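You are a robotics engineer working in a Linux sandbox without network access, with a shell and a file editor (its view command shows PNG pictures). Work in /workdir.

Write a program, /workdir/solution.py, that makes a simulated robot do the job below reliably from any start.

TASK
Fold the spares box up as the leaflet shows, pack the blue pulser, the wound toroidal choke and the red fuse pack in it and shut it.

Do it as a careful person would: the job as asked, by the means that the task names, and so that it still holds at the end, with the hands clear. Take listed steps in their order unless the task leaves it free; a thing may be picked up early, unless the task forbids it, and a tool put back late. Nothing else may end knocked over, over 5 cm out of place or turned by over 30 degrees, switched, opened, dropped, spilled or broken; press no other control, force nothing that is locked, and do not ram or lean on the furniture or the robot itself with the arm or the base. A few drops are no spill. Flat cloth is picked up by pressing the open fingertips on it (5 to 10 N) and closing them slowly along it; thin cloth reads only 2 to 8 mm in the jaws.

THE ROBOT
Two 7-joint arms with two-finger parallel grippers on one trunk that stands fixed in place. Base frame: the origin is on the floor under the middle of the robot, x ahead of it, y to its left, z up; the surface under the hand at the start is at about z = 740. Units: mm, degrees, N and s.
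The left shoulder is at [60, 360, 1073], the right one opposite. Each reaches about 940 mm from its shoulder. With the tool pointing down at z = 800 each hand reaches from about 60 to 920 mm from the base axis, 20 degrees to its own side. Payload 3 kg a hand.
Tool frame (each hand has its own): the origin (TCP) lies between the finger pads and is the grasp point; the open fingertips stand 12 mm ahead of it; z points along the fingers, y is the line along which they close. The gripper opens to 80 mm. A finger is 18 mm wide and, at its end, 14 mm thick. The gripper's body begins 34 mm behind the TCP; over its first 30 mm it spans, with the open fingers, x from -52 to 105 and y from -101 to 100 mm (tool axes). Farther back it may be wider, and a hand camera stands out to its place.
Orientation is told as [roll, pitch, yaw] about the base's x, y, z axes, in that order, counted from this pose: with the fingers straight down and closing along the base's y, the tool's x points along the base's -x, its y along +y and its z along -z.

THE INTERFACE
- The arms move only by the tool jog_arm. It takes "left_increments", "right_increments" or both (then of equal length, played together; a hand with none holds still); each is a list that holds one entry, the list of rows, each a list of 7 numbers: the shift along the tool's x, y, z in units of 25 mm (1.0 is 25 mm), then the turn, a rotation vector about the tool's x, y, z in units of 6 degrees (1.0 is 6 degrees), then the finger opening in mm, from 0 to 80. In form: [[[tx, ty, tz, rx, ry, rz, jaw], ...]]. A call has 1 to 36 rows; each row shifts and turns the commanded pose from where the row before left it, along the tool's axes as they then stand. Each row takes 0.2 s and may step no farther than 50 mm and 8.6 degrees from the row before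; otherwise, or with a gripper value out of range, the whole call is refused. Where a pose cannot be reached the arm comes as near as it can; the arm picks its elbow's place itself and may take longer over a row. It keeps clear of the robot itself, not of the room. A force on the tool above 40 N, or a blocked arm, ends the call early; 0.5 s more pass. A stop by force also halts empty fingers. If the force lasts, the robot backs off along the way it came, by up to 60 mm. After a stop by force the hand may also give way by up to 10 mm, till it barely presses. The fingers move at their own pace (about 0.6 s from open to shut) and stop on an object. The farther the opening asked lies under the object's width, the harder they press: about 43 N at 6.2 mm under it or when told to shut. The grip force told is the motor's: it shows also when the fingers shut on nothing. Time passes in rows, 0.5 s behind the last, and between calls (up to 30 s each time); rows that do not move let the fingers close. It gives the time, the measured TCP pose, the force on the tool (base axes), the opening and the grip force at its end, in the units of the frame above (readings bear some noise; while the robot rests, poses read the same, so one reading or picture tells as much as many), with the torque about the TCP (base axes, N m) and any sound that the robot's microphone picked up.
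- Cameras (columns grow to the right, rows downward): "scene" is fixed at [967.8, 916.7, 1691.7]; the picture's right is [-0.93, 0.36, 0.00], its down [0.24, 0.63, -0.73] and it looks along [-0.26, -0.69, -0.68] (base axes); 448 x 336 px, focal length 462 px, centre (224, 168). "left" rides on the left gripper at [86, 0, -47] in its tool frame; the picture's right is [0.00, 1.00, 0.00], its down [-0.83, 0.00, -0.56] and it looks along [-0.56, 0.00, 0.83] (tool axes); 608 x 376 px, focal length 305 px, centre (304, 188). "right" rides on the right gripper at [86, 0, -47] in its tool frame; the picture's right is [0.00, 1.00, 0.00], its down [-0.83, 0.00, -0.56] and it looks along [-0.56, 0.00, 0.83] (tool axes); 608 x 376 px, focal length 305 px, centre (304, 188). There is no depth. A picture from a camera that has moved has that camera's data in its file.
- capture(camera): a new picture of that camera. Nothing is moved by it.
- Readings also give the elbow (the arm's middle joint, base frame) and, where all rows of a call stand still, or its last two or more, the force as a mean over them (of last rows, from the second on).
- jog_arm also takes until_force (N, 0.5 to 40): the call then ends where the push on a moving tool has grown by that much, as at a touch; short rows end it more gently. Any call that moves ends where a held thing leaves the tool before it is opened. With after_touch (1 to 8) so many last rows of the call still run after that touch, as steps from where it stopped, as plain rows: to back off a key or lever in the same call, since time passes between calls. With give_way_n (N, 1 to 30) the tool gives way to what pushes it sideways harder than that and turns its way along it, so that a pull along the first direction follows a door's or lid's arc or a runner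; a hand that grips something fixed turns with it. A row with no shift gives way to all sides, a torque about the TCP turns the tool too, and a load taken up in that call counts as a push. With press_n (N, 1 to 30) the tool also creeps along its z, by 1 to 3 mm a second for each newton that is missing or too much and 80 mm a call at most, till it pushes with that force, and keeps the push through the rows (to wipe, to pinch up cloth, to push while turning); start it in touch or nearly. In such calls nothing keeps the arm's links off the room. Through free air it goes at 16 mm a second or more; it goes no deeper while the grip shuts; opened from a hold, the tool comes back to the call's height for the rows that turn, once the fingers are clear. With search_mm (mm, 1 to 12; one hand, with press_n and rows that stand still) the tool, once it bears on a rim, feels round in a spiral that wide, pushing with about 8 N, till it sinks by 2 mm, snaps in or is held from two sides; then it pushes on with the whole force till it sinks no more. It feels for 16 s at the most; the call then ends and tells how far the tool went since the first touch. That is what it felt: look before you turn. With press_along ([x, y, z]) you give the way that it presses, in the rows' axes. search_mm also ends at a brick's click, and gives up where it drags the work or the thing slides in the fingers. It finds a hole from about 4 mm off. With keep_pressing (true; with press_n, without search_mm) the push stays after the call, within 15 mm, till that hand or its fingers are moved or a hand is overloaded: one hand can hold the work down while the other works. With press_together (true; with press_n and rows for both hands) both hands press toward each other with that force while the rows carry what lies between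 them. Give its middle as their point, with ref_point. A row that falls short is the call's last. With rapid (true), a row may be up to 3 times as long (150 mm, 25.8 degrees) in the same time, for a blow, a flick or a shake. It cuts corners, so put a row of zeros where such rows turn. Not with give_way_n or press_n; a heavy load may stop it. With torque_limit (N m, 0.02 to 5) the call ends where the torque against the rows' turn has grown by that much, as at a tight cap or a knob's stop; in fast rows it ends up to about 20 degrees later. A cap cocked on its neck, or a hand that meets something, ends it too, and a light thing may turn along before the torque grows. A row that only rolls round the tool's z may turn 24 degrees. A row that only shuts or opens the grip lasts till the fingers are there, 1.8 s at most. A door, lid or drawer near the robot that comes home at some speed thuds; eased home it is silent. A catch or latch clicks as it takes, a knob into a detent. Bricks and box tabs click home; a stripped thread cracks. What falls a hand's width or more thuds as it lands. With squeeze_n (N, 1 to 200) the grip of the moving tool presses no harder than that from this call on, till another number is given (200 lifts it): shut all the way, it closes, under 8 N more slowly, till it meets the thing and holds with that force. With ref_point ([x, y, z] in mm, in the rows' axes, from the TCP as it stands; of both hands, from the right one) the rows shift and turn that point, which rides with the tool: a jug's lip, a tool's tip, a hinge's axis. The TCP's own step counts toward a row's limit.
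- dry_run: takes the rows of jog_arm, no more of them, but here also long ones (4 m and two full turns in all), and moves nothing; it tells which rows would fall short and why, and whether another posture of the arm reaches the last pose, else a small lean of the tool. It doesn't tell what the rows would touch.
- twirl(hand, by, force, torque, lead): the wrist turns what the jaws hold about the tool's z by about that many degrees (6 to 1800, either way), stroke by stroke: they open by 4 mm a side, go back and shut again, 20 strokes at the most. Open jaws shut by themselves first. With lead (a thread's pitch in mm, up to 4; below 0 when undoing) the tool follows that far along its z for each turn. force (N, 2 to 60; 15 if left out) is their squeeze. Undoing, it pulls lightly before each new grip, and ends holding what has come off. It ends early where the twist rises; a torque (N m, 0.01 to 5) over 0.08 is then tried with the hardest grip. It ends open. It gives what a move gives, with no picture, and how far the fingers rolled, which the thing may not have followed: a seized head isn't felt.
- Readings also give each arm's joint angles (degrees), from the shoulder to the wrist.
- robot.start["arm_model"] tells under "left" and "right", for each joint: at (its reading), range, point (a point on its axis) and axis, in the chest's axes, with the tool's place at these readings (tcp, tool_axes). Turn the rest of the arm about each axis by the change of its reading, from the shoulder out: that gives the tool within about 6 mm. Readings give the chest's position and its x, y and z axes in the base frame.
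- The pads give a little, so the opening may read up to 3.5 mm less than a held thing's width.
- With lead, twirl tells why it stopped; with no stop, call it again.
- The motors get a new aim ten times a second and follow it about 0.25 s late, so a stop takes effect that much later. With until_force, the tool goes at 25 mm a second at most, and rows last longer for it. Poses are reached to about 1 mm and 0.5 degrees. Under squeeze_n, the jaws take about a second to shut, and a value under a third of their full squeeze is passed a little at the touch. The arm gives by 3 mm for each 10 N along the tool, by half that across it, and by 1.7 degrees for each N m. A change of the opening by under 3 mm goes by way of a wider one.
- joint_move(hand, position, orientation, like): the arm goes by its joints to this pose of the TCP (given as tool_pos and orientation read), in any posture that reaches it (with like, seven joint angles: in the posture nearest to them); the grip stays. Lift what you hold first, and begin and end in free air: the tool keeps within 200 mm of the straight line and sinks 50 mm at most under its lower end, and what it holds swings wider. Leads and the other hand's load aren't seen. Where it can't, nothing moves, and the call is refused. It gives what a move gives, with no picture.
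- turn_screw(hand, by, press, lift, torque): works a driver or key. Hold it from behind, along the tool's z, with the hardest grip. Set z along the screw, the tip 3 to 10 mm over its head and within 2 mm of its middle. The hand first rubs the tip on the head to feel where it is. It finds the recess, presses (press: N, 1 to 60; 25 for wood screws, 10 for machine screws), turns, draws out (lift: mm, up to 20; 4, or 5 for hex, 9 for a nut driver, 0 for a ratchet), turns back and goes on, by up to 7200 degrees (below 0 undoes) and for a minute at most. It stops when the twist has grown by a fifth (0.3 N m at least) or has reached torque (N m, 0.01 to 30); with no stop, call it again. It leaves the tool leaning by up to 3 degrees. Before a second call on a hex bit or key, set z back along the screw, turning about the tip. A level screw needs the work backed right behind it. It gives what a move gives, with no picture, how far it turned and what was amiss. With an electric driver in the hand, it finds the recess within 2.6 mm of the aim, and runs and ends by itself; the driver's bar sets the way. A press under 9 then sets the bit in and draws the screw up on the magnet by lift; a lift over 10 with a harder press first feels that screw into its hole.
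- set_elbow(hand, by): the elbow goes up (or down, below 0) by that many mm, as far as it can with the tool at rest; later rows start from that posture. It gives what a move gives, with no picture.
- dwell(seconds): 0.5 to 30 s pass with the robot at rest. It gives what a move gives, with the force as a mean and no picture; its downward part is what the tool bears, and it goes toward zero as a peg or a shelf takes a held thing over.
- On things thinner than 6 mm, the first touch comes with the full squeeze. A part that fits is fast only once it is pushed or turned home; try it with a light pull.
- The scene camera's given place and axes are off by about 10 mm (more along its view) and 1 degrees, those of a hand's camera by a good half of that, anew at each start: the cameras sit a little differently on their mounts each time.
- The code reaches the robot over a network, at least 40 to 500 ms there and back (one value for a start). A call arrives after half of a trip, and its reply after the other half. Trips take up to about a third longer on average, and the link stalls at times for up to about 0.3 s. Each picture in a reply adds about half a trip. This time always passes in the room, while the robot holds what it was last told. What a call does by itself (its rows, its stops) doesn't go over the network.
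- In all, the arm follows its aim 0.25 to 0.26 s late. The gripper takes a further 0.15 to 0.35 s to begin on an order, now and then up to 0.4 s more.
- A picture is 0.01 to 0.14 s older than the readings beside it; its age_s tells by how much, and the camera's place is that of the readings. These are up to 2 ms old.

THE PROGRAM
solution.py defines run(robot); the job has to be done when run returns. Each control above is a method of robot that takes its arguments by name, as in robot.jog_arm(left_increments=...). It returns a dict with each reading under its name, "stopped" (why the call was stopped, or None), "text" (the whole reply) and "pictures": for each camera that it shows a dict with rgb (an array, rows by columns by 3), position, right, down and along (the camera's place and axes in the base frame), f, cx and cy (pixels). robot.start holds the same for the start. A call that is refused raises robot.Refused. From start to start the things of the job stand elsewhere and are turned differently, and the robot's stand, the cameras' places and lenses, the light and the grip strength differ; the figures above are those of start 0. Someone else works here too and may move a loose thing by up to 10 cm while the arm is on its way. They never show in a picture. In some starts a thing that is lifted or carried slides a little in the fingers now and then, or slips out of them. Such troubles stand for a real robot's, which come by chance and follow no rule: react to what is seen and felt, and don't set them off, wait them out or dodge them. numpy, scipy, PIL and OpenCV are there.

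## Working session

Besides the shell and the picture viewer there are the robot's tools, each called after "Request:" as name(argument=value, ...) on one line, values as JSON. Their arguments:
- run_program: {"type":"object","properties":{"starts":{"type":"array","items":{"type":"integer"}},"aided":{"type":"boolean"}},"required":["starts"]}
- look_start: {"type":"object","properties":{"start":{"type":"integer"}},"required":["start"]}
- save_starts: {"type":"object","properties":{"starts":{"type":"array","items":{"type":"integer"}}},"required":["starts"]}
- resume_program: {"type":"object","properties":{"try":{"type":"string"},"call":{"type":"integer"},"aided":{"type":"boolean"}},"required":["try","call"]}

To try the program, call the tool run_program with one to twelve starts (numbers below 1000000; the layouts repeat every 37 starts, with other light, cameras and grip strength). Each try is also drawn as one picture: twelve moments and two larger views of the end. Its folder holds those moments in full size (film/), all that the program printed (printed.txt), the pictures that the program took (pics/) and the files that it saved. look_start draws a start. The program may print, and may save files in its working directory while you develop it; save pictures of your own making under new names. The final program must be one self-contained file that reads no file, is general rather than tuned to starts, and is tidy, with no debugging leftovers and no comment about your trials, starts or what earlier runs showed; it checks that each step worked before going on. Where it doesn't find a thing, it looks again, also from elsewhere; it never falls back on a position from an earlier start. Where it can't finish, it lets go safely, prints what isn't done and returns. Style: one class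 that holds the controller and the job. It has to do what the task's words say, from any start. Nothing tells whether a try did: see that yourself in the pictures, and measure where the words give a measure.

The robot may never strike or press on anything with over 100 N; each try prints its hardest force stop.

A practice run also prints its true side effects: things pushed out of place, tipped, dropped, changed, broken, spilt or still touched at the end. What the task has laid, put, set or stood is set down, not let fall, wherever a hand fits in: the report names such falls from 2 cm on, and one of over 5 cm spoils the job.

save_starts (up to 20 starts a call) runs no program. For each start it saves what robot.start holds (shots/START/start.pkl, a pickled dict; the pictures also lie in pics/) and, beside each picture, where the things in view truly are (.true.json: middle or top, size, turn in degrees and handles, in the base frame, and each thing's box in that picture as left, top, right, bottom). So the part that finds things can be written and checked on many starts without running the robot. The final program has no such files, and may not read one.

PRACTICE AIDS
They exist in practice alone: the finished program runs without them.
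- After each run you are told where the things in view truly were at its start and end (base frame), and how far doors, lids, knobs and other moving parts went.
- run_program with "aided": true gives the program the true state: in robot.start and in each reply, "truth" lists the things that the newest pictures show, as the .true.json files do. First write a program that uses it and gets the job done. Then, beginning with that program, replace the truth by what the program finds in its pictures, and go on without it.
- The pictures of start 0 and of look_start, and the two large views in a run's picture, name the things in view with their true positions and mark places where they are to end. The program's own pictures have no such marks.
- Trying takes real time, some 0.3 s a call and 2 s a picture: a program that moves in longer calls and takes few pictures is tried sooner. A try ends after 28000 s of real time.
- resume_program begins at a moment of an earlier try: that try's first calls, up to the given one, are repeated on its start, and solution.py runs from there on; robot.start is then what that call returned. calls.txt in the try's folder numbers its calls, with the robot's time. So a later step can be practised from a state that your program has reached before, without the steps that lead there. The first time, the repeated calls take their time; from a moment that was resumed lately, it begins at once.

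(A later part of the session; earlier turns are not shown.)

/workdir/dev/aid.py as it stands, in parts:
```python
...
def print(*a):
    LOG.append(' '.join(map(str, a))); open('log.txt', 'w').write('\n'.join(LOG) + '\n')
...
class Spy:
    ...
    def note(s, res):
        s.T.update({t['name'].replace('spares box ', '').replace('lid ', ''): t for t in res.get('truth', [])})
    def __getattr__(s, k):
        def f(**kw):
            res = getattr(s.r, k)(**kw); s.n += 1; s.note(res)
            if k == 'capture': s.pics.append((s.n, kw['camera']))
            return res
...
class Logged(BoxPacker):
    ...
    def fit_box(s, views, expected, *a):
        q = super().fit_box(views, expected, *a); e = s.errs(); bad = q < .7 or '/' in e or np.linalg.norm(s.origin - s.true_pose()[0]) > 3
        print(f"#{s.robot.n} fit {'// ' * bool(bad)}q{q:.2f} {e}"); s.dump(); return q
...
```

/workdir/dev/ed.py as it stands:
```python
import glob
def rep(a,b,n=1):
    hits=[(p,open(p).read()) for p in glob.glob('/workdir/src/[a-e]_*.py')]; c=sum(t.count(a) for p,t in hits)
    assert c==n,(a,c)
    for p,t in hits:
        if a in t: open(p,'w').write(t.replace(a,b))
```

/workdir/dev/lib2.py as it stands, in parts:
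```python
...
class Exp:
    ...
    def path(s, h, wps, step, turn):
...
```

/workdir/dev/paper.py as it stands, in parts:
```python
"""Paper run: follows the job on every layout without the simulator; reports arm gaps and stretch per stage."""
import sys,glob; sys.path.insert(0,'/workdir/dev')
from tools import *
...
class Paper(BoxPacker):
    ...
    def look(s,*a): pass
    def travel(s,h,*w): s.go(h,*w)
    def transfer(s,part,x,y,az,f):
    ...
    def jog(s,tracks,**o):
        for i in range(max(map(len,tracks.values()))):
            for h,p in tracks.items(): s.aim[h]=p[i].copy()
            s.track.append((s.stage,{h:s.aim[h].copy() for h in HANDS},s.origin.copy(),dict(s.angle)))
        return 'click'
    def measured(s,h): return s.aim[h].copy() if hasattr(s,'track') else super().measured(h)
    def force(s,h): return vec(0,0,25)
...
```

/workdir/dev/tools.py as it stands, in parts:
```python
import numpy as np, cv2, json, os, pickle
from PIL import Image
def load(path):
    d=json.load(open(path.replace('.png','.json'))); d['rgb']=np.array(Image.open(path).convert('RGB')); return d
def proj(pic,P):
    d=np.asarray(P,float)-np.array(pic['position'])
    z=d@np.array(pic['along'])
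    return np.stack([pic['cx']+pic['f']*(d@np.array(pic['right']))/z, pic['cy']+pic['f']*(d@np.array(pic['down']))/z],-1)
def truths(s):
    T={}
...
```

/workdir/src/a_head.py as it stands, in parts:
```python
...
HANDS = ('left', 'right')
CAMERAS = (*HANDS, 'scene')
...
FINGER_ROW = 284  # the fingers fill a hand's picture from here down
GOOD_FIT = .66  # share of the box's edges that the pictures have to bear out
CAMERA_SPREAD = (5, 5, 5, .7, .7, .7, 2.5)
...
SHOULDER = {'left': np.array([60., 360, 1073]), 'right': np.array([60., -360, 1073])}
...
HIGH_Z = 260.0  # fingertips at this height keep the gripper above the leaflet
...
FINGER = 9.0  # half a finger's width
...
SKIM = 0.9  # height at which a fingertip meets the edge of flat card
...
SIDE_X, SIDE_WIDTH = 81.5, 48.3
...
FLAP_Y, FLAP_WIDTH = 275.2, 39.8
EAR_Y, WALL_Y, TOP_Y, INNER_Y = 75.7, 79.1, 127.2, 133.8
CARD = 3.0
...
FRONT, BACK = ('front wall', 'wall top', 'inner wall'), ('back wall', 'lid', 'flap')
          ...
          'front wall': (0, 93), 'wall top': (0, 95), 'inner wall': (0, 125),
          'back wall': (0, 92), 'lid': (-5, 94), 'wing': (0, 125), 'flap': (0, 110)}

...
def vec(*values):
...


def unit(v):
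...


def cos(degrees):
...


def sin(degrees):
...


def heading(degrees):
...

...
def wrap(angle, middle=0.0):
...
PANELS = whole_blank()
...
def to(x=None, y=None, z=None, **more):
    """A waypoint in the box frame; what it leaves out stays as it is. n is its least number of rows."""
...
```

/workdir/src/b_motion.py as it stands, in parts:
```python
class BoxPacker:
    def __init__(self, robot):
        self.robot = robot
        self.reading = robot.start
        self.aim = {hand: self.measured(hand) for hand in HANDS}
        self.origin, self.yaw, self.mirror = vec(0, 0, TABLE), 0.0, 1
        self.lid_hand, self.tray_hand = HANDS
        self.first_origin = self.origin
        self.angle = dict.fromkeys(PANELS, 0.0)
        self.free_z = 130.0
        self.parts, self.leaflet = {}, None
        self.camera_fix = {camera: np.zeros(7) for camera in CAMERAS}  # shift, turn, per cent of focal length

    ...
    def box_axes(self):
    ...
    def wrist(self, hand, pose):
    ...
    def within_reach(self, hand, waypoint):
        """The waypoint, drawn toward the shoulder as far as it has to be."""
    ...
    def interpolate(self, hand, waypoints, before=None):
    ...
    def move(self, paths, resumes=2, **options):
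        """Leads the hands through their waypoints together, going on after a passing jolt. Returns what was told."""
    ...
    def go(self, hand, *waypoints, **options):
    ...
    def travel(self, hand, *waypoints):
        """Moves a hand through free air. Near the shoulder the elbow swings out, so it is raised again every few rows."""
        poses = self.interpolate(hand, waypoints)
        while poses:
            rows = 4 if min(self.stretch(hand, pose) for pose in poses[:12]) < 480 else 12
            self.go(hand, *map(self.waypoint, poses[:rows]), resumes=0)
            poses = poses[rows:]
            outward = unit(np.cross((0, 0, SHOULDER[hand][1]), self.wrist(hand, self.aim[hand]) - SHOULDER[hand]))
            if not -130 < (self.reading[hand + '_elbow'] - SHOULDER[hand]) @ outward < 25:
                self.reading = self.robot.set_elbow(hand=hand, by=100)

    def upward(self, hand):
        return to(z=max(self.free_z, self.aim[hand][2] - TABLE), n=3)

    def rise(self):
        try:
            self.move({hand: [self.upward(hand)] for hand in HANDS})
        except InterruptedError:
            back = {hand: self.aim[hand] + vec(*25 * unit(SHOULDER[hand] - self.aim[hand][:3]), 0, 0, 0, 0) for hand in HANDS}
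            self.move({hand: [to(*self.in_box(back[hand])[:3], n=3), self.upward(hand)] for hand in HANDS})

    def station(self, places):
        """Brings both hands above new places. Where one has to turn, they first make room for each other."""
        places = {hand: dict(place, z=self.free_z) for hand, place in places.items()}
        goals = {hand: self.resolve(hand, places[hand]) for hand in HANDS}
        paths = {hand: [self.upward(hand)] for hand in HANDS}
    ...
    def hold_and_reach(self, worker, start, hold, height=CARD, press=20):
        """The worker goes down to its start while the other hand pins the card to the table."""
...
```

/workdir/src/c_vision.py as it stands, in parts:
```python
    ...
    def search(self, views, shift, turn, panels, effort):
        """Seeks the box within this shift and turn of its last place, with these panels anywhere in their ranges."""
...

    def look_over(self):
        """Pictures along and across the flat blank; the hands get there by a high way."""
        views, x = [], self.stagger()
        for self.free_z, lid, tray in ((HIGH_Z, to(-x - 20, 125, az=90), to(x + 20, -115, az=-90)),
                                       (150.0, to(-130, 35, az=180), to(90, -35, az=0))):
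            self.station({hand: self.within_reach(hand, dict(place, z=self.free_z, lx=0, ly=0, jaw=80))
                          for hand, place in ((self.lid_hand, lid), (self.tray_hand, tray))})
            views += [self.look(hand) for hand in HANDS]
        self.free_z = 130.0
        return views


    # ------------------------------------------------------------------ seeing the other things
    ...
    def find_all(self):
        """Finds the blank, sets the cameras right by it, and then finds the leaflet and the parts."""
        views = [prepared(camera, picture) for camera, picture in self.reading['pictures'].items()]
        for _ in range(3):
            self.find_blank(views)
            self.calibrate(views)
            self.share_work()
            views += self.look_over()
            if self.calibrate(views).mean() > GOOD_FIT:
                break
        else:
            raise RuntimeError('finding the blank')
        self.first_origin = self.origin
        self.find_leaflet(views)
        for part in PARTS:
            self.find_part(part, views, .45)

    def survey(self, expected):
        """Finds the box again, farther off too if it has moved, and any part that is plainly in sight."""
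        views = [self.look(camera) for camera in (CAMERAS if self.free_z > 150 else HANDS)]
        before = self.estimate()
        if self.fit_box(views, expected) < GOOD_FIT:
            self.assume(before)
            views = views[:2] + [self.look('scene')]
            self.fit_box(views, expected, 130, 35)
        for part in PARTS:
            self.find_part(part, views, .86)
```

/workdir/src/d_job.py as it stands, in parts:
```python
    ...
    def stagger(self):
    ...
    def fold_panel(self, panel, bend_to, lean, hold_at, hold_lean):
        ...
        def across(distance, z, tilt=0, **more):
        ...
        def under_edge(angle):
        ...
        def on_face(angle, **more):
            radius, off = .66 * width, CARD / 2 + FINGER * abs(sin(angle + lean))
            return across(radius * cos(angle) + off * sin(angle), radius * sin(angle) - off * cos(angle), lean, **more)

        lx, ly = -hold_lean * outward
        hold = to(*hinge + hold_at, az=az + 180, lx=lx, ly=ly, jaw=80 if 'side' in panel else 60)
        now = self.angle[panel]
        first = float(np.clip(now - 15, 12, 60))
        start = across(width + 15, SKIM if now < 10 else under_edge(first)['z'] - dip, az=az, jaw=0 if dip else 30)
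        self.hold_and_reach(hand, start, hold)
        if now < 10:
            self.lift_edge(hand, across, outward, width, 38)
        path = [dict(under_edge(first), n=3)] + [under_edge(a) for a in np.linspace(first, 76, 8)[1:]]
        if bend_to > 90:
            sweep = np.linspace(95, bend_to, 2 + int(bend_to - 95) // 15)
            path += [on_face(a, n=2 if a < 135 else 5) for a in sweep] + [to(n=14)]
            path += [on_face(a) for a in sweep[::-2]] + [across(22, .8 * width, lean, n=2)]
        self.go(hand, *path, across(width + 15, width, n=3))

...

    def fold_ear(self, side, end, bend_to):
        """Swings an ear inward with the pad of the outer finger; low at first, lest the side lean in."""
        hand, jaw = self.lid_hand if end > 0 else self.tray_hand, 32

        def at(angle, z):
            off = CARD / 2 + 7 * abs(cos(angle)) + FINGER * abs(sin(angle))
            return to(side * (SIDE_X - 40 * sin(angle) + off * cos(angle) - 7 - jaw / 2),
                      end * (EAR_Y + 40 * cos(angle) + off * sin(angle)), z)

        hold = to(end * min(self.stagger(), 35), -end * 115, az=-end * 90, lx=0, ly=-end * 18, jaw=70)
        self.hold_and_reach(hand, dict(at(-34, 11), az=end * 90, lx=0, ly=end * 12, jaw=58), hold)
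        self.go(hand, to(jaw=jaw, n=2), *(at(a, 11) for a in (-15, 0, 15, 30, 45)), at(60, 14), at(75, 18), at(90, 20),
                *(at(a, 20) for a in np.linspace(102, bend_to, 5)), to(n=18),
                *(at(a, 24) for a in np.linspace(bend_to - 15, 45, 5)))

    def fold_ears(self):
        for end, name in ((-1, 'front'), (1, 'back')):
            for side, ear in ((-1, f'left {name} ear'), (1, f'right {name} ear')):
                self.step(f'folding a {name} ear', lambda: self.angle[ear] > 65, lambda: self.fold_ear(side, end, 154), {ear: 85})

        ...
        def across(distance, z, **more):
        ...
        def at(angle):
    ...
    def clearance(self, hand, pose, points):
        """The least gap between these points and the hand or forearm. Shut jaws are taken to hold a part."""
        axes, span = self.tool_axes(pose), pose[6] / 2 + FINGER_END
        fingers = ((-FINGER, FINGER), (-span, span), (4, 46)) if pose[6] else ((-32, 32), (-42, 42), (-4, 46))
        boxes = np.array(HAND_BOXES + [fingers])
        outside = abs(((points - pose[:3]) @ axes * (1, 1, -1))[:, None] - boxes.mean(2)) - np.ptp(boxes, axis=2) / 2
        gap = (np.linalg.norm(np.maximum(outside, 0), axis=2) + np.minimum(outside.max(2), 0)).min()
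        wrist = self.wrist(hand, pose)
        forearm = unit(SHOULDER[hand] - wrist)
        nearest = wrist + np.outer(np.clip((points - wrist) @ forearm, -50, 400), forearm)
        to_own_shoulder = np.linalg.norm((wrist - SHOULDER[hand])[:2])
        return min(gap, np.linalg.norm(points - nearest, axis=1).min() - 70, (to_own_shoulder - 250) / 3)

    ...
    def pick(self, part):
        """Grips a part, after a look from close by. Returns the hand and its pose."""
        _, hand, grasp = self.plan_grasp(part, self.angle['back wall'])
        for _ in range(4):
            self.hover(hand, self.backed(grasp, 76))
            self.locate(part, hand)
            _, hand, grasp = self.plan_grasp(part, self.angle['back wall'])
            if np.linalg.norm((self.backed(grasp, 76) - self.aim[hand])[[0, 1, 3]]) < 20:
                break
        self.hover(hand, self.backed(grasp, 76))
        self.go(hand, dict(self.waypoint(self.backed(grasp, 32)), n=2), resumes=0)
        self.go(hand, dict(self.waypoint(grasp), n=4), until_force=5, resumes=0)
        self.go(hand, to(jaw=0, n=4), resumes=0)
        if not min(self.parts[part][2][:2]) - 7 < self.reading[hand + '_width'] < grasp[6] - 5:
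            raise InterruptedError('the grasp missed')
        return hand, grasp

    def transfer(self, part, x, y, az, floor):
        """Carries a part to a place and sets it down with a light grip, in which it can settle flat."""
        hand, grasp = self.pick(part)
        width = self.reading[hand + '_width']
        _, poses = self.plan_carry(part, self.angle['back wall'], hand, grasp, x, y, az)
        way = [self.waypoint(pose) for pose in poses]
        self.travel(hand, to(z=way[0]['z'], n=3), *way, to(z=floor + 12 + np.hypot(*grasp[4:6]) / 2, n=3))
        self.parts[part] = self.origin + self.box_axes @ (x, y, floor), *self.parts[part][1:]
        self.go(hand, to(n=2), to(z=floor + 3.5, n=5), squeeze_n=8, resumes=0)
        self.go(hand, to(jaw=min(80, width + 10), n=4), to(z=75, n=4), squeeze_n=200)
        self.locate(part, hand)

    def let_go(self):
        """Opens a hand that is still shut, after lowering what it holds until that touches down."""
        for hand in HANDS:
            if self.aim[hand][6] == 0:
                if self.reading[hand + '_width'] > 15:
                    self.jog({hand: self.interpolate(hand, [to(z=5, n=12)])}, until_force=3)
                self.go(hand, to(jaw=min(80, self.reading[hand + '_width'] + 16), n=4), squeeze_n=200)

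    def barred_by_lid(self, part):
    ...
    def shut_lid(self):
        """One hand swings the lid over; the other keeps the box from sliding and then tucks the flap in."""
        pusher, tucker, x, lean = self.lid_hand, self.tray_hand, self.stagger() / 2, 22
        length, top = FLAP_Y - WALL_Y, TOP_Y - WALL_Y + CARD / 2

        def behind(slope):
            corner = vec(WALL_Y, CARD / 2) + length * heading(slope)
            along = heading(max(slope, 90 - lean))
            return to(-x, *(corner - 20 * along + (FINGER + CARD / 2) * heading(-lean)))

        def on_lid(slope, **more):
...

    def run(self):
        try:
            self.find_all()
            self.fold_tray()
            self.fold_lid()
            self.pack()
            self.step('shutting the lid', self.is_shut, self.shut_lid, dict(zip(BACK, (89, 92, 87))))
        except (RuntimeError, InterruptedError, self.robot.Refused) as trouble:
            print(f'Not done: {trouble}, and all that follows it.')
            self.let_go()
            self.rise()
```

```bash
cd /workdir && cat > /tmp/e.py <<'E'
import sys,re; sys.path.insert(0,'/workdir/dev')
from ed import rep
# elbows
rep('''            poses = poses[rows:]
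            outward = unit(np.cross((0, 0, SHOULDER[hand][1]), self.wrist(hand, self.aim[hand]) - SHOULDER[hand]))
            if not -130 < (self.reading[hand + '_elbow'] - SHOULDER[hand]) @ outward < 25:
                self.reading = self.robot.set_elbow(hand=hand, by=100)
''','''            poses = poses[rows:]
            self.raise_elbow(hand, -130, 25)

    def raise_elbow(self, hand, least, most):
        """Raises an elbow that has swung outward by less or more than that."""
        outward = unit(np.cross((0, 0, SHOULDER[hand][1]), self.wrist(hand, self.aim[hand]) - SHOULDER[hand]))
        if not least < (self.reading[hand + '_elbow'] - SHOULDER[hand]) @ outward < most:
            self.reading = self.robot.set_elbow(hand=hand, by=100)

    def untwist(self, hand):
        """Turns an upper arm back that has rolled over, since its elbow would hang in the other arm's way."""
        swing, lift, roll, *forearm = map(float, self.reading[hand + '_joint angles'])
        if abs(roll) > 100:
            with contextlib.suppress(self.robot.Refused):
                self.reading = self.robot.joint_move(
                    hand=hand, position=self.reading[hand + '_tool_pos'], orientation=self.reading[hand + '_orientation'],
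                    like=[wrap(swing + roll), -lift, 0, *forearm])
        self.raise_elbow(hand, -50, 110)
''')
rep('''        for hand in HANDS:
            self.aim[hand][:6] += .4 * (self.measured(hand) - self.aim[hand])[:6]
''','''        for hand in HANDS:
            self.untwist(hand)
            self.aim[hand][:6] += .4 * (self.measured(hand) - self.aim[hand])[:6]
''')
rep("to_own_shoulder = np.linalg.norm((wrist - SHOULDER[hand])[:2])","to_own_shoulder = (np.linalg.norm((vec(wrist, pose[:3]) - SHOULDER[hand])[:, :2], axis=1) - (0, 70)).min()")
# flat panels: come down over the card and slide out
rep('''        start = across(width + 15, SKIM if now < 10 else under_edge(first)['z'] - dip, az=az, jaw=0 if dip else 30)
        self.hold_and_reach(hand, start, hold)
        if now < 10:
            self.lift_edge''','''        start = across(width - 4, 7) if now < 10 else across(width * cos(now) + 15, under_edge(first)['z'] - dip)
        self.hold_and_reach(hand, dict(start, az=az, jaw=0 if dip else 30), hold)
        if now < 10:  # coming from over the card, the fingers cannot land on a part that lies close by
            self.go(hand, across(width + 15, 7, n=4), across(width + 15, 4, n=2), across(width + 15, SKIM, n=4))
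            self.lift_edge''')
# ears
rep('''    def fold_ear(self, side, end, bend_to):''','''    def fold_ear(self, ear, side, end):''')
rep('''        hand, jaw = self.lid_hand if end > 0 else self.tray_hand, 32
''','''        hand, jaw, bend_to = self.lid_hand if end > 0 else self.tray_hand, 32, 154
''')
rep('''        self.hold_and_reach(hand, dict(at(-34, 11), az=end * 90, lx=0, ly=end * 12, jaw=58), hold)
''','''        gap = 7 + SIDE_WIDTH * max(0, cos(self.angle[PANELS[ear][0]]))
        start = dict(at(min(-20, self.angle[ear]), 11), az=end * 90, lx=0, ly=end * 12, jaw=jaw + 2 * gap)
        self.hold_and_reach(hand, start, hold)
''')
rep("self.fold_ear(side, end, 154)","self.fold_ear(ear, side, end)")
# letting go
rep('''        """Opens a hand that is still shut, after lowering what it holds until that touches down."""
        for hand in HANDS:
            if self.aim[hand][6] == 0:
                if self.reading[hand + '_width'] > 15:
                    self.jog({hand: self.interpolate(hand, [to(z=5, n=12)])}, until_force=3)
                self.go(hand, to(jaw=min(80, self.reading[hand + '_width'] + 16), n=4), squeeze_n=200)
''','''        """Opens the hands, after lowering a part that is held until it touches down."""
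        for hand in HANDS:
            jaw = max(70, self.aim[hand][6])
            if hand == self.carrier and self.reading[hand + '_width'] > 15:
                self.jog({hand: self.interpolate(hand, [to(z=5, n=12)])}, until_force=3)
                jaw = min(80, self.reading[hand + '_width'] + 16)
            self.jog({hand: self.interpolate(hand, [to(jaw=jaw, n=4)])}, squeeze_n=200)
        self.carrier = None
''')
rep('''            raise InterruptedError('the grasp missed')
''','''            raise InterruptedError('the grasp missed')
        self.carrier = hand
''')
rep('''        self.go(hand, to(jaw=min(80, width + 10), n=4), to(z=75, n=4), squeeze_n=200)
''','''        self.carrier = None
        self.go(hand, to(jaw=min(80, width + 10), n=4), to(z=75, n=4), squeeze_n=200)
''')
rep("self.parts, self.leaflet = {}, None","self.parts, self.leaflet, self.carrier = {}, None, None")
rep("'lid': (-5, 94)","'lid': (-5, 120)")
# shutting
p='/workdir/src/d_job.py'; t=open(p).read()
a=t.index('        pusher, tucker, x, lean =');b=t.index('    def run(self):')
t=t[:a]+'''        pusher, tucker, x = self.lid_hand, self.tray_hand, 26
        rest = min(self.lid_slope(), 125)
        upright = np.clip(98 + 1.6 * self.angle['lid'], rest + 1, 158)  # a creased lid draws the wall up later

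        def on_lid(slope, **more):
            wall = np.interp(slope, (rest, upright), (self.angle['back wall'], 90))
            lean = np.interp(slope, (130, 158, 170, 178), (22, 31, 31, 22))
            along, overlap = max(slope, 90 - lean), np.interp(slope, (55, 90), (20, 38))
            corner = vec(WALL_Y, CARD / 2) + (TOP_Y - WALL_Y) * heading(wall) + (FLAP_Y - TOP_Y) * heading(slope)
            off = CARD / 2 + FINGER * abs(sin(along + lean))
            return to(-x, *corner - overlap * heading(along) + off * heading(along - 90), ly=lean, **more)

        def tuck(y, z, n=3):
            return to(x, y - FINGER * cos(25), z - FINGER * sin(25), n=n)

        outlines = self.outlines(self.angle)
        behind = max(((outlines[panel] - self.origin) @ self.box_axes[:, 1]).max() for panel in BACK) + 19
        self.station({pusher: to(-x, behind, az=90, lx=0, ly=22, jaw=40),
                      tucker: dict(tuck(-100, 30), az=-90, lx=0, ly=-25, jaw=50)})
        self.move({pusher: [to(z=on_lid(rest - 3)['z'], n=6)], tucker: [tuck(-100, 30, 6), tuck(-82, 30)]})
        self.go(pusher, *(on_lid(a) for a in np.linspace(rest - 3, 130, 21)))
        self.go(tucker, tuck(-135, 30), dict(tuck(-135, 76), jaw=30))
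        self.go(pusher, *(on_lid(a) for a in np.linspace(135, 158, 6)))
        self.go(tucker, tuck(-100, 76), tuck(-85, 71), tuck(-72, 68))
        for reach in (-58, -52, -46):
            self.go(tucker, tuck(reach, 68))
            self.go(pusher, on_lid(165, n=5), to(n=2))
            if self.force(pusher)[2] < 10:
                break
            self.go(pusher, on_lid(158, n=2))
        self.move({pusher: [on_lid(170, n=4)], tucker: [tuck(-67, 65, 4)]})
        self.go(tucker, tuck(-130, 66, 4))
        self.go(pusher, on_lid(176, n=3), on_lid(181, n=4), to(n=10))
        self.go(pusher, to(z=75, n=3))

    def lid_slope(self):
        return self.angle['back wall'] + self.angle['lid']

    def is_shut(self):
        return self.lid_slope() > 173 and self.angle['back wall'] > 78

'''+t[b:]
open(p,'w').write(t)
# looking again
rep('''        views, x = [], self.stagger()
        for self.free_z, lid, tray in ((HIGH_Z, to(-x - 20, 125, az=90), to(x + 20, -115, az=-90)),
                                       (150.0, to(-130, 35, az=180), to(90, -35, az=0))):
            self.station({hand: self.within_reach(hand, dict(place, z=self.free_z, lx=0, ly=0, jaw=80))
                          for hand, place in ((self.lid_hand, lid), (self.tray_hand, tray))})
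            views += [self.look(hand) for hand in HANDS]
        self.free_z = 130.0
        return views

''','''        return self.look_along() + self.look_from(150.0, to(-130, 35, az=180), to(90, -35, az=0))
''')
rep('''    def look_over(self):
''','''    def look_from(self, height, lid_place, tray_place):
        usual, self.free_z = self.free_z, height
        self.station({hand: self.within_reach(hand, dict(place, z=height, lx=0, ly=0, jaw=80))
                      for hand, place in ((self.lid_hand, lid_place), (self.tray_hand, tray_place))})
        self.free_z = usual
        return [self.look(hand) for hand in HANDS]

    def look_along(self):
        x = self.stagger() + 20
        return self.look_from(HIGH_Z, to(-x, 125, az=90), to(x, -115, az=-90))

    def look_over(self):
''')
rep('''                break
        else:
            raise RuntimeError('finding the blank')''','''                break
            views = [self.look(camera) for camera in CAMERAS]
            self.camera_fix = {camera: np.zeros(7) for camera in CAMERAS}
        else:
            raise RuntimeError('finding the blank')''')
rep('''            views = views[:2] + [self.look('scene')]
            self.fit_box(views, expected, 130, 35)
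''','''            views += [self.look('scene')] + self.look_along()
            if self.fit_box(views, expected, 130, 35) < POOR_FIT:
                raise RuntimeError('finding the box again')
''')
rep("GOOD_FIT = .66  # share of the box's edges that the pictures have to bear out","GOOD_FIT, POOR_FIT = .66, .55  # shares of the box's edges that the pictures bear out")
E
python3 /tmp/e.py; sed -i 's/    def travel(s,h,\*w): s.go(h,\*w)/    def travel(s,h,*w): s.go(h,*w)\n    def untwist(s,h): pass/' dev/paper.py; dev/P "$(cat dev/ALL)"
```

```text
0 -38 RW:c-1 packr:c-1 shut:h-6 | bL20/23+4* bR10/7+2 wR0/1+1 rR0/0+3
1 -91 LFE:a-13 FWra:a-2 F:R-4 RW:c-1 packw:L-2 packr:c-1 shut:h-6 | bR0/0+2 wR30/18+2 rR10/7+4
2 -43 RW:c-1 packr:L-6 packr:c-1 shut:h-6 | bL20/22+3* bR10/7+2 wR0/3+2 rR0/1+2
3 -59 RW:c-1 packw:L-9 packr:c-1 shut:h-6 | bL40/36+3* bR10/7+2 wR10/28+12 rR0/0+3
4 -90 RW:c-1 packr:L-16 packr:c-1 shut:h-6 | bR0/1+2 wR0/1+2 rR10/27+7
5 -66 RW:c-1 packr:L-2 packr:c-1 shut:h-6 | bR10/8+2 wR0/1+2 rR0/4+1
6 -58 RW:c-1 packr:L-9 packr:c-1 shut:h-6 | bL30/29+3* bR10/7+2 wR0/0+1 rR0/1+3
8 -43 RW:c-1 packw:L-12 packr:L-8 packr:c-1 shut:h-6 | bL40/35+3* bR10/7+2 wR0/3+3 rR0/2+1
9 -36 RW:c-1 packb:L-5 packw:L-12 packr:L-8 packr:c-1 shut:h-6 | bL30/29+3* bR10/8+2 wR10/7+1 rR10/6+3
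10 -86 RW:c-1 fetcw:L-14 packr:c-1 shut:h-6 | wR0/1+4* bR0/1+2 wR10/6+2 rR0/0+4
11 -19 RW:c-1 packw:L-7 packr:L-4 packr:c-1 shut:h-6 | bL20/22+6 wR10/7+2 rR20/14+4
12 -55 RW:c-1 packb:c-3 packb:L-8 packr:c-1 shut:h-6 | bL10/38+15 wR0/3+2 rR0/0+2
13 -77 RW:c-1 packb:L-24 packw:L-13 packr:c-1 shut:h-6 | bR20/30+14 wR20/13+2 rR10/24+3
14 -71 RW:c-1 packr:c-1 shut:h-6 | bR10/8+4 wR0/1+2 rR20/12+3
15 -110 F:a-7 RW:c-1 packb:L-6 packr:c-1 shut:h-6 | bR0/1+4 wR0/1+2 rR10/6+1
16 -69 RW:c-1 packr:L-5 packr:c-1 shut:h-6 | bR30/29+3 wR0/1+2 rR20/12+3
17 -24 RW:c-1 packw:L-5 packr:c-1 shut:h-6 | bL40/35+6 wR10/6+1 rR0/1+3
18 -48 RW:c-1 packr:c-1 shut:h-6 | bR10/6+1 wR0/1+2 rR0/1+2
19 -102 LFE:a-22 F:R-3 RW:c-1 packw:L-11 packr:c-1 shut:h-6 | bR30/20+6 wR10/7+9 rL0/63+1
20 -112 F:a-4 LW:L-6 RW:c-1 fetcw:L-3 packb:c-3 packr:c-1 shut:h-6 | bR0/0+3* wR10/7+4* bR0/32+3 wR0/12+2 rR20/13+1
21 -72 RW:c-1 packr:c-1 shut:h-6 | bR0/3+2 wR0/1+1 rR0/3+1
22 -65 RW:c-1 packb:L-8 packr:c-1 shut:h-6 | bR0/0+2 wR0/0+2 rL10/53+1
23 -70 start:L-6 RW:c-1 packb:L-4 packr:L-8 packr:c-1 shut:h-6 | bR0/0+2 wR20/15+10 rR20/12+3
24 -62 RW:c-1 packb:L-3 packw:L-10 packr:c-1 shut:h-6 | bR20/15+4 wR10/8+2 rR0/2+2
25 -80 RW:c-1 packr:L-13 packr:c-1 shut:h-6 | bR0/1+3 wR0/1+3 rL0/65+1
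26 -80 RW:c-1 packb:L-9 packw:L-7 packr:c-1 shut:h-6 | bR0/3+17z130 wR0/0+2 rR10/6+3
27 84 RW:c-1 packr:L-11 packr:c-1 shut:h-6 | bR10/7+3 wR20/12+2 rR0/0+4
28 -75 RW:c-1 packr:c-1 shut:h-6 | bR20/14+4 wR0/11+1 rR10/32+4
29 -15 LSfo:a-1 RW:c-1 BWfo:L-13 packw:L-10 packr:c-1 shut:L-13 shut:h-6 | bL20/23+4* bR10/8+2 wR0/9+2 rR20/16+4
30 -77 RW:c-1 packw:L-7 packr:c-1 shut:h-6 | bL20/22+2* bR10/6+2 wR10/10+2 rR0/0+3
31 -66 RW:c-1 packb:L-9 packr:L-11 packr:c-1 shut:h-6 | bR10/7+4 wR0/1+2 rR0/2+4
32 -16 LSfo:a-4 RW:c-1 packr:L-13 packr:c-1 shut:h-6 | wL0/9+2* bR10/9+2 wR10/8+2 rR10/9+2
33 -67 RW:c-1 packr:L-13 packr:c-1 shut:h-6 | bR10/7+3 wR0/0+2 rR10/10+3
34 -32 RW:c-1 packr:c-1 shut:h-6 | bR0/2+2 wR20/20+3 rR0/1+3
35 68 RW:c-1 BWfo:R-12 packb:L-13 packr:L-8 packr:c-1 shut:h-6 | bR10/7+2 wR10/6+2 rR0/8+6
36 -45 RW:c-1 packr:c-1 shut:h-6 | bL40/45+3* bR10/7+2 wR0/0+1 rR0/0+2
44 -102 F:a-8 RW:c-1 packw:L-6 packr:L-14 packr:c-1 shut:h-6 | bR30/20+2* bR10/6+2 wR20/13+14 rR10/15+1
```

```bash
cd /workdir && dev/mk "s.carrier=None; s.step('shutting the lid', s.is_shut, s.shut_lid, dict(zip(BACK, (89, 92, 87))), tries=1)" Logged 081_start17 250
```

```text
(no output)
```

Request:
resume_program(try="081_start17", call=250, aided=true)

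```text
start 17: the program ran to its end; ended at 567 s after 13 calls; force stops 5, the hardest at 40 N; side effects: none; picture: runs/085_start17/film.png
truly, at the start (base frame, mm): spares box middle [503.0, 60.0, 741.0], turned -24.0 degrees; blue pulser middle [933.0, 292.0, 750.0], turned -18.0 degrees; spares box inside top [503.0, 62.0, 743.0], turned -24.0 degrees; wound toroidal choke middle [752.0, 45.0, 750.0], turned -107.0 degrees; red fuse pack middle [605.0, -214.0, 750.0], turned 125.0 degrees; spares box right front ear middle [556.0, -79.0, 741.0], turned to -0.0 degrees (shut 90.0, open 0.0); spares box inner wall middle [438.0, -83.0, 741.0], turned to -0.0 degrees (shut 90.0, open 0.0); spares box wall top middle [449.0, -59.0, 741.0], turned to -0.0 degrees (shut 90.0, open 0.0); spares box front wall middle [460.0, -34.0, 741.0], turned to -0.0 degrees (shut 90.0, open 0.0); spares box right side middle [599.0, 17.0, 741.0], turned to 0.0 degrees (shut 90.0, open 0.0); spares box lid middle [585.0, 244.0, 741.0], turned to -0.0 degrees (shut 90.0, open 0.0); spares box lid flap middle [623.0, 329.0, 741.0], turned to 0.0 degrees (shut 90.0, open 0.0); spares box right lid wing middle [673.0, 208.0, 741.0], turned to 0.0 degrees (shut 90.0, open 0.0); spares box left lid wing middle [499.0, 286.0, 741.0], turned to 0.0 degrees (shut 90.0, open 0.0); spares box left front ear middle [363.0, 8.0, 741.0], turned to -0.0 degrees (shut 90.0, open 0.0); spares box back wall middle [545.0, 155.0, 741.0], turned to -0.0 degrees (shut 90.0, open 0.0)
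truly, at the end (base frame, mm): spares box middle [479.0, -12.0, 741.0], turned -26.0 degrees; blue pulser middle [483.0, -52.0, 753.0], turned -116.0 degrees; spares box inside top [480.0, -11.0, 743.0], turned -26.0 degrees; wound toroidal choke middle [521.0, 12.0, 753.0], turned -116.0 degrees; red fuse pack middle [451.0, 15.0, 753.0], turned -26.0 degrees; spares box lid flap middle [516.0, 62.0, 933.0], turned to 65.0 degrees (shut 90.0, open 0.0); spares box left lid wing middle [451.0, 99.0, 854.0], turned to 98.5 degrees (shut 90.0, open 0.0); spares box lid middle [526.0, 82.0, 852.0], turned to 43.5 degrees (shut 90.0, open 0.0); spares box wall top middle [446.0, -80.0, 790.0], turned to 83.0 degrees (shut 90.0, open 0.0); spares box right lid wing middle [584.0, 33.0, 854.0], turned to 98.3 degrees (shut 90.0, open 0.0); spares box inner wall middle [447.0, -77.0, 767.0], turned to 96.1 degrees (shut 90.0, open 0.0); spares box front wall middle [444.0, -83.0, 766.0], turned to 89.4 degrees (shut 90.0, open 0.0); spares box left side middle [406.0, 24.0, 766.0], turned to 89.0 degrees (shut 90.0, open 0.0); spares box left front ear middle [398.0, -57.0, 766.0], turned to 89.6 degrees (shut 90.0, open 0.0); spares box left back ear middle [464.0, 82.0, 766.0], turned to 86.2 degrees (shut 90.0, open 0.0); spares box right side middle [552.0, -48.0, 766.0], turned to 89.9 degrees (shut 90.0, open 0.0)
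truly, parts that move: spares box right front ear turns from 90 (shut) to 0 (open) degrees: -0 at the start, -35.6 to 95.3 on the way, 89.6 at the end; spares box inner wall turns from 90 (shut) to 0 (open) degrees: -0 at the start, -0 to 129.6 on the way, 96.1 at the end; spares box wall top turns from 90 (shut) to 0 (open) degrees: -0 at the start, -0 to 87.4 on the way, 83 at the end; spares box front wall turns from 90 (shut) to 0 (open) degrees: -0 at the start, -0.1 to 90.6 on the way, 89.4 at the end; spares box right side turns from 90 (shut) to 0 (open) degrees: 0 at the start, 0 to 148.8 on the way, 89.9 at the end; spares box lid turns from 90 (shut) to 0 (open) degrees: -0 at the start, -1 to 75.1 on the way, 43.5 at the end; spares box lid flap turns from 90 (shut) to 0 (open) degrees: 0 at the start, 0 to 114.3 on the way, 65 at the end; spares box right lid wing turns from 90 (shut) to 0 (open) degrees: 0 at the start, 0 to 172 on the way, 98.3 at the end
```

```bash
cd /workdir && dev/G 085 0 999 200
```

```text
#251 station t547 A[-24.4 150. 197.9] F[-1 0 0] w40 B[25.7 -106.9 202.2] F[0 0 0] w50 | box=[0 -1]-0t0 LS=89 RS=90 LF=90 RF=90 LB=86 RB=86 FW=89 WT=83 IW=96 BW=36 LID=28 LW=98 RW=98 FL=55
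#252 shut_lid t550 A[-25.7 150. 146.7] F[0 -1 1] w40 B[24.1 -90. 26.6] F[1 0 0] w50 | FL=65
#253 shut_lid t555 A[-26.7 24.2 134.] F[0 0 2] w40 | LID=56 FL=97
#254 shut_lid t556 B[24.5 -142.6 72.7] F[-1 -1 0] w30 | BW=42
#255 shut_lid t558 A[-26.4 -23.2 92.9] F[-2 -1 5] w40 | box=[0 0]-0t0 LID=75 FL=114
#256 shut_lid t561 B[24.3 -80.6 64.4] F[0 -1 1] w30 | LB=88
#257 shut_lid t562 B[23.9 -73.8 64.9] F[0 1 0] w30 | box=[0 0]1t0 // right hand out of reach, approached as far as the arm can: row 3 (row 3: joint 1 at its end (1 is at the shoulder); short by 6.0 mm
left q[20. 22. 20. 130. 47. 31. -120.] e[229. 266. 1337.] right q[165. -29. -130. 148. 36. -11. -74.] e[266. -350. 1325.]
shutting the lid: a hand could not reach its place
#258 let_go t564 A[-26.3 -23. 92.4] F[-1 -1 4] w70 | 
#259 let_go t565 B[23.9 -74.3 65.3] F[0 -1 0] w70 | 
#260 rise t567 A[-27.3 -22.1 199.2] F[1 0 0] w70 B[25. -74.3 199.1] F[1 1 0] w70 | LB=86 LID=44 FL=65
#263 fit // q0.79 err[0.5 0.3 -0.2] BW54/42 FL32/65
#263 part pack True [0.2 1.5 -0.9] least0.86
Traceback (most recent call last):
 File "solution.py", line 1269, in run
 s.carrier=None; s.step('shutting the lid', s.is_shut, s.shut_lid, dict(zip(BACK, (89, 92, 87))), tries=1)
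 ~~~~~~^^^^^^^^^^^^^^^^^^^^^^^^^^^^^^^^^^^^^^^^^^^^^^^^^^^^^^^^^^^^^^^^^^^^^^^^^^^^^^^^^^^
 File "solution.py", line 715, in step
 raise RuntimeError(what)
RuntimeError: shutting the lid
```

```bash
cd /workdir && cat > /tmp/e.py <<'E'
import sys,re; sys.path.insert(0,'/workdir/dev')
from ed import rep
rep('''        rest = min(self.lid_slope(), 125)
        upright = np.clip(98 + 1.6 * self.angle['lid'], rest + 1, 158)  # a creased lid draws the wall up later
''','''        rest = min(self.lid_slope(), 35)
        wall_rises = (rest, 98) if self.angle['lid'] < 18 else (70, 155)  # a creased lid draws the wall up later
''')
rep("wall = np.interp(slope, (rest, upright), (self.angle['back wall'], 90))","wall = np.interp(slope, wall_rises, (rest, 90))")
rep('''        outlines = self.outlines(self.angle)
        behind = max(((outlines[panel] - self.origin) @ self.box_axes[:, 1]).max() for panel in BACK) + 19
        self.station({pusher: to(-x, behind, az=90, lx=0, ly=22, jaw=40),''','''        start = on_lid(rest - 3)
        self.station({pusher: dict(start, y=start['y'] + 12 + FLAP_WIDTH * cos(rest + 50), az=90, lx=0, jaw=40),''')
rep("to(z=on_lid(rest - 3)['z'], n=6)","to(z=start['z'], n=6)")
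E
python3 /tmp/e.py; python3 - <<'E'
p='/workdir/dev/aid.py'; t=open(p).read()
t=t.replace('''            res = getattr(s.r, k)(**kw); s.n += 1; s.note(res)
''','''            try: res = getattr(s.r, k)(**kw)
            except s.Refused as e: print('refused', k, kw.get('hand'), np.round(kw.get('like', 0)), e); raise
            s.n += 1; s.note(res)
            if k in ('joint_move', 'set_elbow'):
                extra = [l[:150] for l in res['text'].split('\\n') if not l.startswith(('time_s', 'left', 'right', 'chest', 'stops so', 'hardest'))]
                print(f"#{s.n} {k} {kw['hand']} {np.round(res[kw['hand'] + '_joint angles'])}", *('// ' + e for e in extra))
''')
open(p,'w').write(t)
E
dev/mk "s.carrier=None; print(s.angle['back wall'], s.angle['lid']); s.step('shutting the lid', s.is_shut, s.shut_lid, dict(zip(BACK, (89, 92, 87))), tries=1)" Logged 081_start17 250
```

```text
(no output)
```

Request:
resume_program(try="081_start17", call=250, aided=true)

```text
start 17: the program ran to its end; ended at 568 s after 13 calls; force stops 1, the hardest at 40 N; side effects: kitbox flap is still touched; picture: runs/086_start17/film.png
truly, at the start (base frame, mm): spares box middle [503.0, 60.0, 741.0], turned -24.0 degrees; blue pulser middle [933.0, 292.0, 750.0], turned -18.0 degrees; spares box inside top [503.0, 62.0, 743.0], turned -24.0 degrees; wound toroidal choke middle [752.0, 45.0, 750.0], turned -107.0 degrees; red fuse pack middle [605.0, -214.0, 750.0], turned 125.0 degrees; spares box right front ear middle [556.0, -79.0, 741.0], turned to -0.0 degrees (shut 90.0, open 0.0); spares box inner wall middle [438.0, -83.0, 741.0], turned to -0.0 degrees (shut 90.0, open 0.0); spares box wall top middle [449.0, -59.0, 741.0], turned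 to -0.0 degrees (shut 90.0, open 0.0); spares box front wall middle [460.0, -34.0, 741.0], turned to -0.0 degrees (shut 90.0, open 0.0); spares box right side middle [599.0, 17.0, 741.0], turned to 0.0 degrees (shut 90.0, open 0.0); spares box lid middle [585.0, 244.0, 741.0], turned to -0.0 degrees (shut 90.0, open 0.0); spares box lid flap middle [623.0, 329.0, 741.0], turned to 0.0 degrees (shut 90.0, open 0.0); spares box right lid wing middle [673.0, 208.0, 741.0], turned to 0.0 degrees (shut 90.0, open 0.0); spares box left lid wing middle [499.0, 286.0, 741.0], turned to 0.0 degrees (shut 90.0, open 0.0); spares box left front ear middle [363.0, 8.0, 741.0], turned to -0.0 degrees (shut 90.0, open 0.0); spares box back wall middle [545.0, 155.0, 741.0], turned to -0.0 degrees (shut 90.0, open 0.0)
truly, at the end (base frame, mm): spares box middle [480.0, -14.0, 741.0], turned -26.0 degrees; blue pulser middle [484.0, -55.0, 753.0], turned -115.0 degrees; spares box inside top [480.0, -13.0, 743.0], turned -26.0 degrees; wound toroidal choke middle [521.0, 10.0, 753.0], turned -115.0 degrees; red fuse pack middle [450.0, 14.0, 753.0], turned -25.0 degrees; spares box lid flap middle [525.0, 78.0, 937.0], turned to 57.9 degrees (shut 90.0, open 0.0); spares box left lid wing middle [455.0, 105.0, 856.0], turned to 98.5 degrees (shut 90.0, open 0.0); spares box lid middle [530.0, 89.0, 852.0], turned to 37.7 degrees (shut 90.0, open 0.0); spares box wall top middle [446.0, -83.0, 790.0], turned to 83.0 degrees (shut 90.0, open 0.0); spares box right lid wing middle [589.0, 40.0, 856.0], turned to 98.3 degrees (shut 90.0, open 0.0); spares box inner wall middle [448.0, -79.0, 767.0], turned to 96.0 degrees (shut 90.0, open 0.0); spares box front wall middle [445.0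, -86.0, 766.0], turned to 89.4 degrees (shut 90.0, open 0.0); spares box left side middle [406.0, 22.0, 766.0], turned to 89.0 degrees (shut 90.0, open 0.0); spares box left front ear middle [399.0, -59.0, 766.0], turned to 89.6 degrees (shut 90.0, open 0.0); spares box left back ear middle [464.0, 79.0, 766.0], turned to 86.1 degrees (shut 90.0, open 0.0); spares box right side middle [553.0, -50.0, 766.0], turned to 90.0 degrees (shut 90.0, open 0.0)
truly, parts that move: spares box right front ear turns from 90 (shut) to 0 (open) degrees: -0 at the start, -0 to 89.6 on the way, 89.6 at the end; spares box inner wall turns from 90 (shut) to 0 (open) degrees: -0 at the start, -0 to 96 on the way, 96 at the end; spares box wall top turns from 90 (shut) to 0 (open) degrees: -0 at the start, -0 to 83.1 on the way, 83 at the end; spares box front wall turns from 90 (shut) to 0 (open) degrees: -0 at the start, -0 to 89.4 on the way, 89.4 at the end; spares box right side turns from 90 (shut) to 0 (open) degrees: 0 at the start, 0 to 90 on the way, 90 at the end; spares box lid turns from 90 (shut) to 0 (open) degrees: -0 at the start, -0 to 67.8 on the way, 37.7 at the end; spares box lid flap turns from 90 (shut) to 0 (open) degrees: 0 at the start, 0 to 85 on the way, 57.9 at the end; spares box right lid wing turns from 90 (shut) to 0 (open) degrees: 0 at the start, 0 to 98.4 on the way, 98.3 at the end
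```

```bash
cd /workdir && dev/G 086 0 999 300 | grep -v '^ '
```

```text
45.686486200074164 36.28374749890978
#251 station t548 A[-22.5 258.4 198.7] F[0 0 0] w40 B[25.4 -107.1 202.1] F[0 0 0] w50 | box=[0 -1]-0t0 LS=89 RS=90 LF=90 RF=90 LB=86 RB=85 FW=89 WT=83 IW=96 BW=90 LID=27 LW=98 RW=98 FL=54
#252 shut_lid t552 A[-25. 259. 84.1] F[0 -1 1] w40 B[24.2 -90.1 26.3] F[1 0 0] w50 | box=[0 0]-0t0
#253 shut_lid t556 A[-27.5 25. 133.] F[-1 1 1] w40 | LB=89 LID=52
#254 shut_lid t558 B[24.8 -143.4 72.8] F[0 1 -1] w30 | BW=78
#255 shut_lid t560 A[-26.8 -22.5 92.1] F[1 0 0] w40 | box=[0 -2]1t0 LID=68
#256 shut_lid t562 B[25.2 -83.2 63.] F[3 -5 -5] w29 | FL=79
#257 shut_lid t564 B[25.3 -79.5 62.5] F[3 -6 -7] w29 | LID=66 FL=85 // right hand out of reach, approached as far as the arm can: row 2 (row 2: joint 1 at its end (1 is at the shoulder); short by 6.0 mm and 0.0 degrees)
left q[20. 21. 19. 130. 48. 32. -121.] e[228. 271. 1336.] right q[164. -29. -130. 149. 36. -11. -73.] e[269. -352. 1325.]
shutting the lid: a hand could not reach its place
#258 let_go t564 A[-25.2 -17.3 99.1] F[-1 2 3] w66 | box=[2 -1]1t0 FL=74 // stopped in row 1 (left hand): th
#259 let_go t566 B[24.6 -80.1 61.6] F[2 -4 -2] w69 | 
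#260 rise t568 A[-26. -18.7 199.2] F[0 0 1] w70 B[24.7 -78.6 199.2] F[0 1 -2] w70 | box=[1 -2]1t0 LB=86 LID=38 FL=58
#263 fit // q0.78 err[0.1 0. -0.] BW44/78 FL104/58
#263 part pack True [0.8 1.2 -1.6] least0.86
Traceback (most recent call last):
RuntimeError: shutting the lid
```

```bash
cd /workdir && cat > dev/Q <<'E'
#!/usr/bin/env python3
import sys,glob,pickle,numpy as np
np.set_printoptions(precision=0,suppress=True,linewidth=200)
for r in map(pickle.loads,pickle.load(open(glob.glob(f'/workdir/runs/{sys.argv[1]}*/records.pkl')[0],'rb'))):
    if int(sys.argv[3])<=r['n']<=int(sys.argv[4]): print(r['n'],np.array(r['q'][sys.argv[2]]).round().astype(int),r['meas'][sys.argv[2]].round().astype(int))
E
chmod +x dev/Q; dev/Q 086 right 251 260
```

```text
251 [ 82 -16 -54 157  11  12 -46] [ 454 -119  942  243  -11  -22   50]
252 [ 164  -37 -132  148   36  -18  -79] [ 461 -103  766  243  -11  -22   50]
253 [ 164  -37 -132  148   36  -18  -79] [ 461 -103  766  243  -11  -22   50]
254 [ 144  -26 -117  159   33  -13  -76] [ 437 -151  813  243  -11  -22   30]
255 [ 144  -26 -117  159   33  -13  -76] [ 437 -151  813  243  -11  -22   30]
256 [ 164  -28 -130  149   36  -11  -73] [465 -98 803 243 -11 -22  29]
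257 [ 164  -29 -130  149   36  -11  -73] [466 -94 803 243 -11 -22  29]
258 [ 164  -29 -130  149   35  -12  -74] [465 -95 802 243 -11 -23  30]
259 [ 164  -29 -130  149   35  -12  -74] [465 -95 802 244 -11 -23  69]
260 [ 142   14 -107  148   66   27  -83] [466 -93 939 243 -11 -23  70]
```

```bash
cd /workdir && cat > /tmp/e.py <<'E'
import sys,re; sys.path.insert(0,'/workdir/dev')
from ed import rep
rep('''            if not self.reading['stopped']:
                if any(np.linalg.norm((poses[:36][-1] - self.aim[hand])[:3]) > 6 for hand, poses in tracks.items()):
                    raise InterruptedError('a hand could not reach its place')
                tracks = {hand: poses[36:] for hand, poses in tracks.items()}
                continue
            if resumes == 0 or re.search(r'blocked \\((?!hand on something outside)', self.reading['stopped']):
                raise InterruptedError('a hand was stopped')
            resumes, options = resumes - 1, {}
            row = re.search(r'row (\\d+)', self.reading['stopped'])
''','''            stop = self.reading['stopped'] or ''
            short = [hand for hand, poses in tracks.items() if np.linalg.norm((poses[:36][-1] - self.aim[hand])[:3]) > 6]
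            if not stop and not short:
                tracks = {hand: poses[36:] for hand, poses in tracks.items()}
                continue
            if resumes and not stop and re.search('joint [13] at its end', text):
                self.reading = self.robot.set_elbow(hand=short[0], by=-50)
            elif not resumes or not stop or re.search(r'blocked \\((?!hand on something outside)', stop):
                raise InterruptedError('a hand was stopped' if stop else 'a hand could not reach its place')
            resumes, options = resumes - 1, {}
            row = re.search(r'row (\\d+)', stop)
''')
rep('''        if abs(roll) > 100:
''','''        half_turn = 180 * np.sign(roll)
        if lift < 0 and abs(roll) > 50 and abs(swing + half_turn) < 150:
''')
rep("like=[wrap(swing + roll), -lift, 0, *forearm])","like=[swing + half_turn, -lift, roll - half_turn, *forearm])")
rep("half_turn = 180 * np.sign(roll)","half_turn = 180 if roll > 0 else -180")
rep('''Turns an upper arm back that has rolled over, since its elbow would hang in the other arm's way.''','''Turns back an upper arm that has rolled over, since its joints would soon come to their ends.''')
rep("[(25, -145, 0, -25)], -140, 200)","[(25, -145, 0, -25)], -10, 20)")
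E
python3 /tmp/e.py; dev/mk "s.carrier=None; s.step('shutting the lid', s.is_shut, s.shut_lid, dict(zip(BACK, (89, 92, 87))), tries=1)" Logged 081_start17 250; dev/P "$(cat dev/ALL)" | sed 's/ RW:c-1//; s/ packr:c-1//; s/ shut:h-6//; s/ pack.:L-\([0-9]\|1[0-4]\)\b//g'
```

```text
0 -38 | bL20/23+3* bR10/7+2 wR0/1+2 rR0/0+3
1 -91 LFE:a-13 FWra:a-2 F:R-4 | bR0/0+2 wR30/18+2 rR10/7+4
2 -43 | bL20/22+2* bR10/7+2 wR0/3+2 rR0/1+2
3 -59 fetcw:L-2 packb:c-3 | bL30/40+3* wR10/19+1* bR0/32+1 wR10/7+2 rR0/0+3
4 -90 packr:L-16 | bR0/1+2 wR0/1+2 rR10/27+6
5 -66 | bR10/8+2 wR0/1+2 rR0/4+1
6 -58 | bL30/29+3* bR10/7+2 wR0/0+2 rR0/1+3
8 -43 | bL40/41+3* bR10/7+2 wR0/3+2 rR0/2+1
9 -36 | bL30/29+3* bR10/8+2 wR10/7+1 rR0/2+2
10 -86 | bR0/1+2 wR0/1+19z130 rR0/0+4
11 -19 | bL20/22+3* bR0/13+2 wR0/1+1 rR20/14+4
12 -55 | bL10/28+3* bR10/7+2 wR0/3+2 rR0/0+2
13 -77 packb:L-24 | bR20/30+4 wR20/13+2 rR10/13+3
14 -71 | bR10/8+3 wR0/1+1 rR20/12+3
15 -110 F:a-7 | bR0/1+4 wR0/1+2 rR10/6+1
16 -69 | bR30/29+3 wR0/1+2 rR20/12+3
17 -24 | bL40/35+4* bR10/8+2 wR10/6+1 rR0/1+3
Traceback (most recent call last):
  File "/workdir/dev/paper.py", line 78, in <module>
    s=Paper(n); eval(sys.argv[1]); res={}; LF=leafpts(s); last=None
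                ~~~~^^^^^^^^^^^^^
  File "<string>", line 1, in <module>
  File "<string>", line 1128, in pack
  File "/workdir/dev/paper.py", line 50, in step
    s.stage=(''.join(w[0] for w in panels[0].split()).upper()+(what[:2] if 'wall' in what or 'side' in what else '') if panels else what[:4]+what.split()[2][0]); action(); s.rise()
                                                                                                                                                                  ~~~~~~^^
  File "<string>", line 1128, in <lambda>
  File "/workdir/dev/paper.py", line 31, in transfer
    s.notes.append(f"{part[0]}{h[0].upper()}{np.hypot(*p[4:6]):.0f}/{c:.0f}+{c2:.0f}"+(f"z{w[0][2]-740:.0f}" if w[0][2]>840 else '')+'*'*(f==0))
                                                                                                                ~^^^
TypeError: 'NoneType' object is not subscriptable
19 -102 LFE:a-22 F:R-3 | bR30/20+6 wR10/7+9 rL0/63+1
20 -112 F:a-4 LW:L-6 packw:L-19 | bR0/0+3* bR10/6+2 wR0/11+2 rR20/13+1
21 -72 | bR0/3+2 wR0/1+1 rR0/3+1
22 -65 | bR0/0+2 wR0/0+2 rL0/47+1
23 -70 start:L-6 | bR0/0+2 wR20/25+6 rR20/12+3
24 -62 | bR20/15+4 wR10/8+2 rR0/2+2
25 -80 | bR0/1+3 wR0/1+3 rL0/65+1
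26 -80 | bR0/3+10 wR0/0+2 rR10/6+3
27 84 | bR10/7+3 wR20/12+2 rR0/0+4
28 -75 | bR20/14+4 wR0/11+1 rR10/32+4
29 -15 LSfo:a-1 | bL20/23+5 wR0/9+2 rR0/1+2
30 -77 | bL20/22+2* bR10/6+2 wR10/10+2 rR0/0+3
31 -66 | bR10/7+3 wR0/1+2 rR0/2+4
32 -16 LSfo:a-4 | bR10/9+2 wL0/14+17 rR0/2+1
33 -67 | bR10/7+3 wR0/0+2 rR10/10+3
34 -32 | bR0/2+2 wR20/15+3 rR0/1+3
35 68 | bR10/7+2 wR10/6+2 rR0/9+5
36 -45 | bL40/65+4 wR0/0+1 rR0/0+3
44 -102 F:a-8 | bR30/20+2* bR10/6+2 wR0/14+2 rR10/15+1
```

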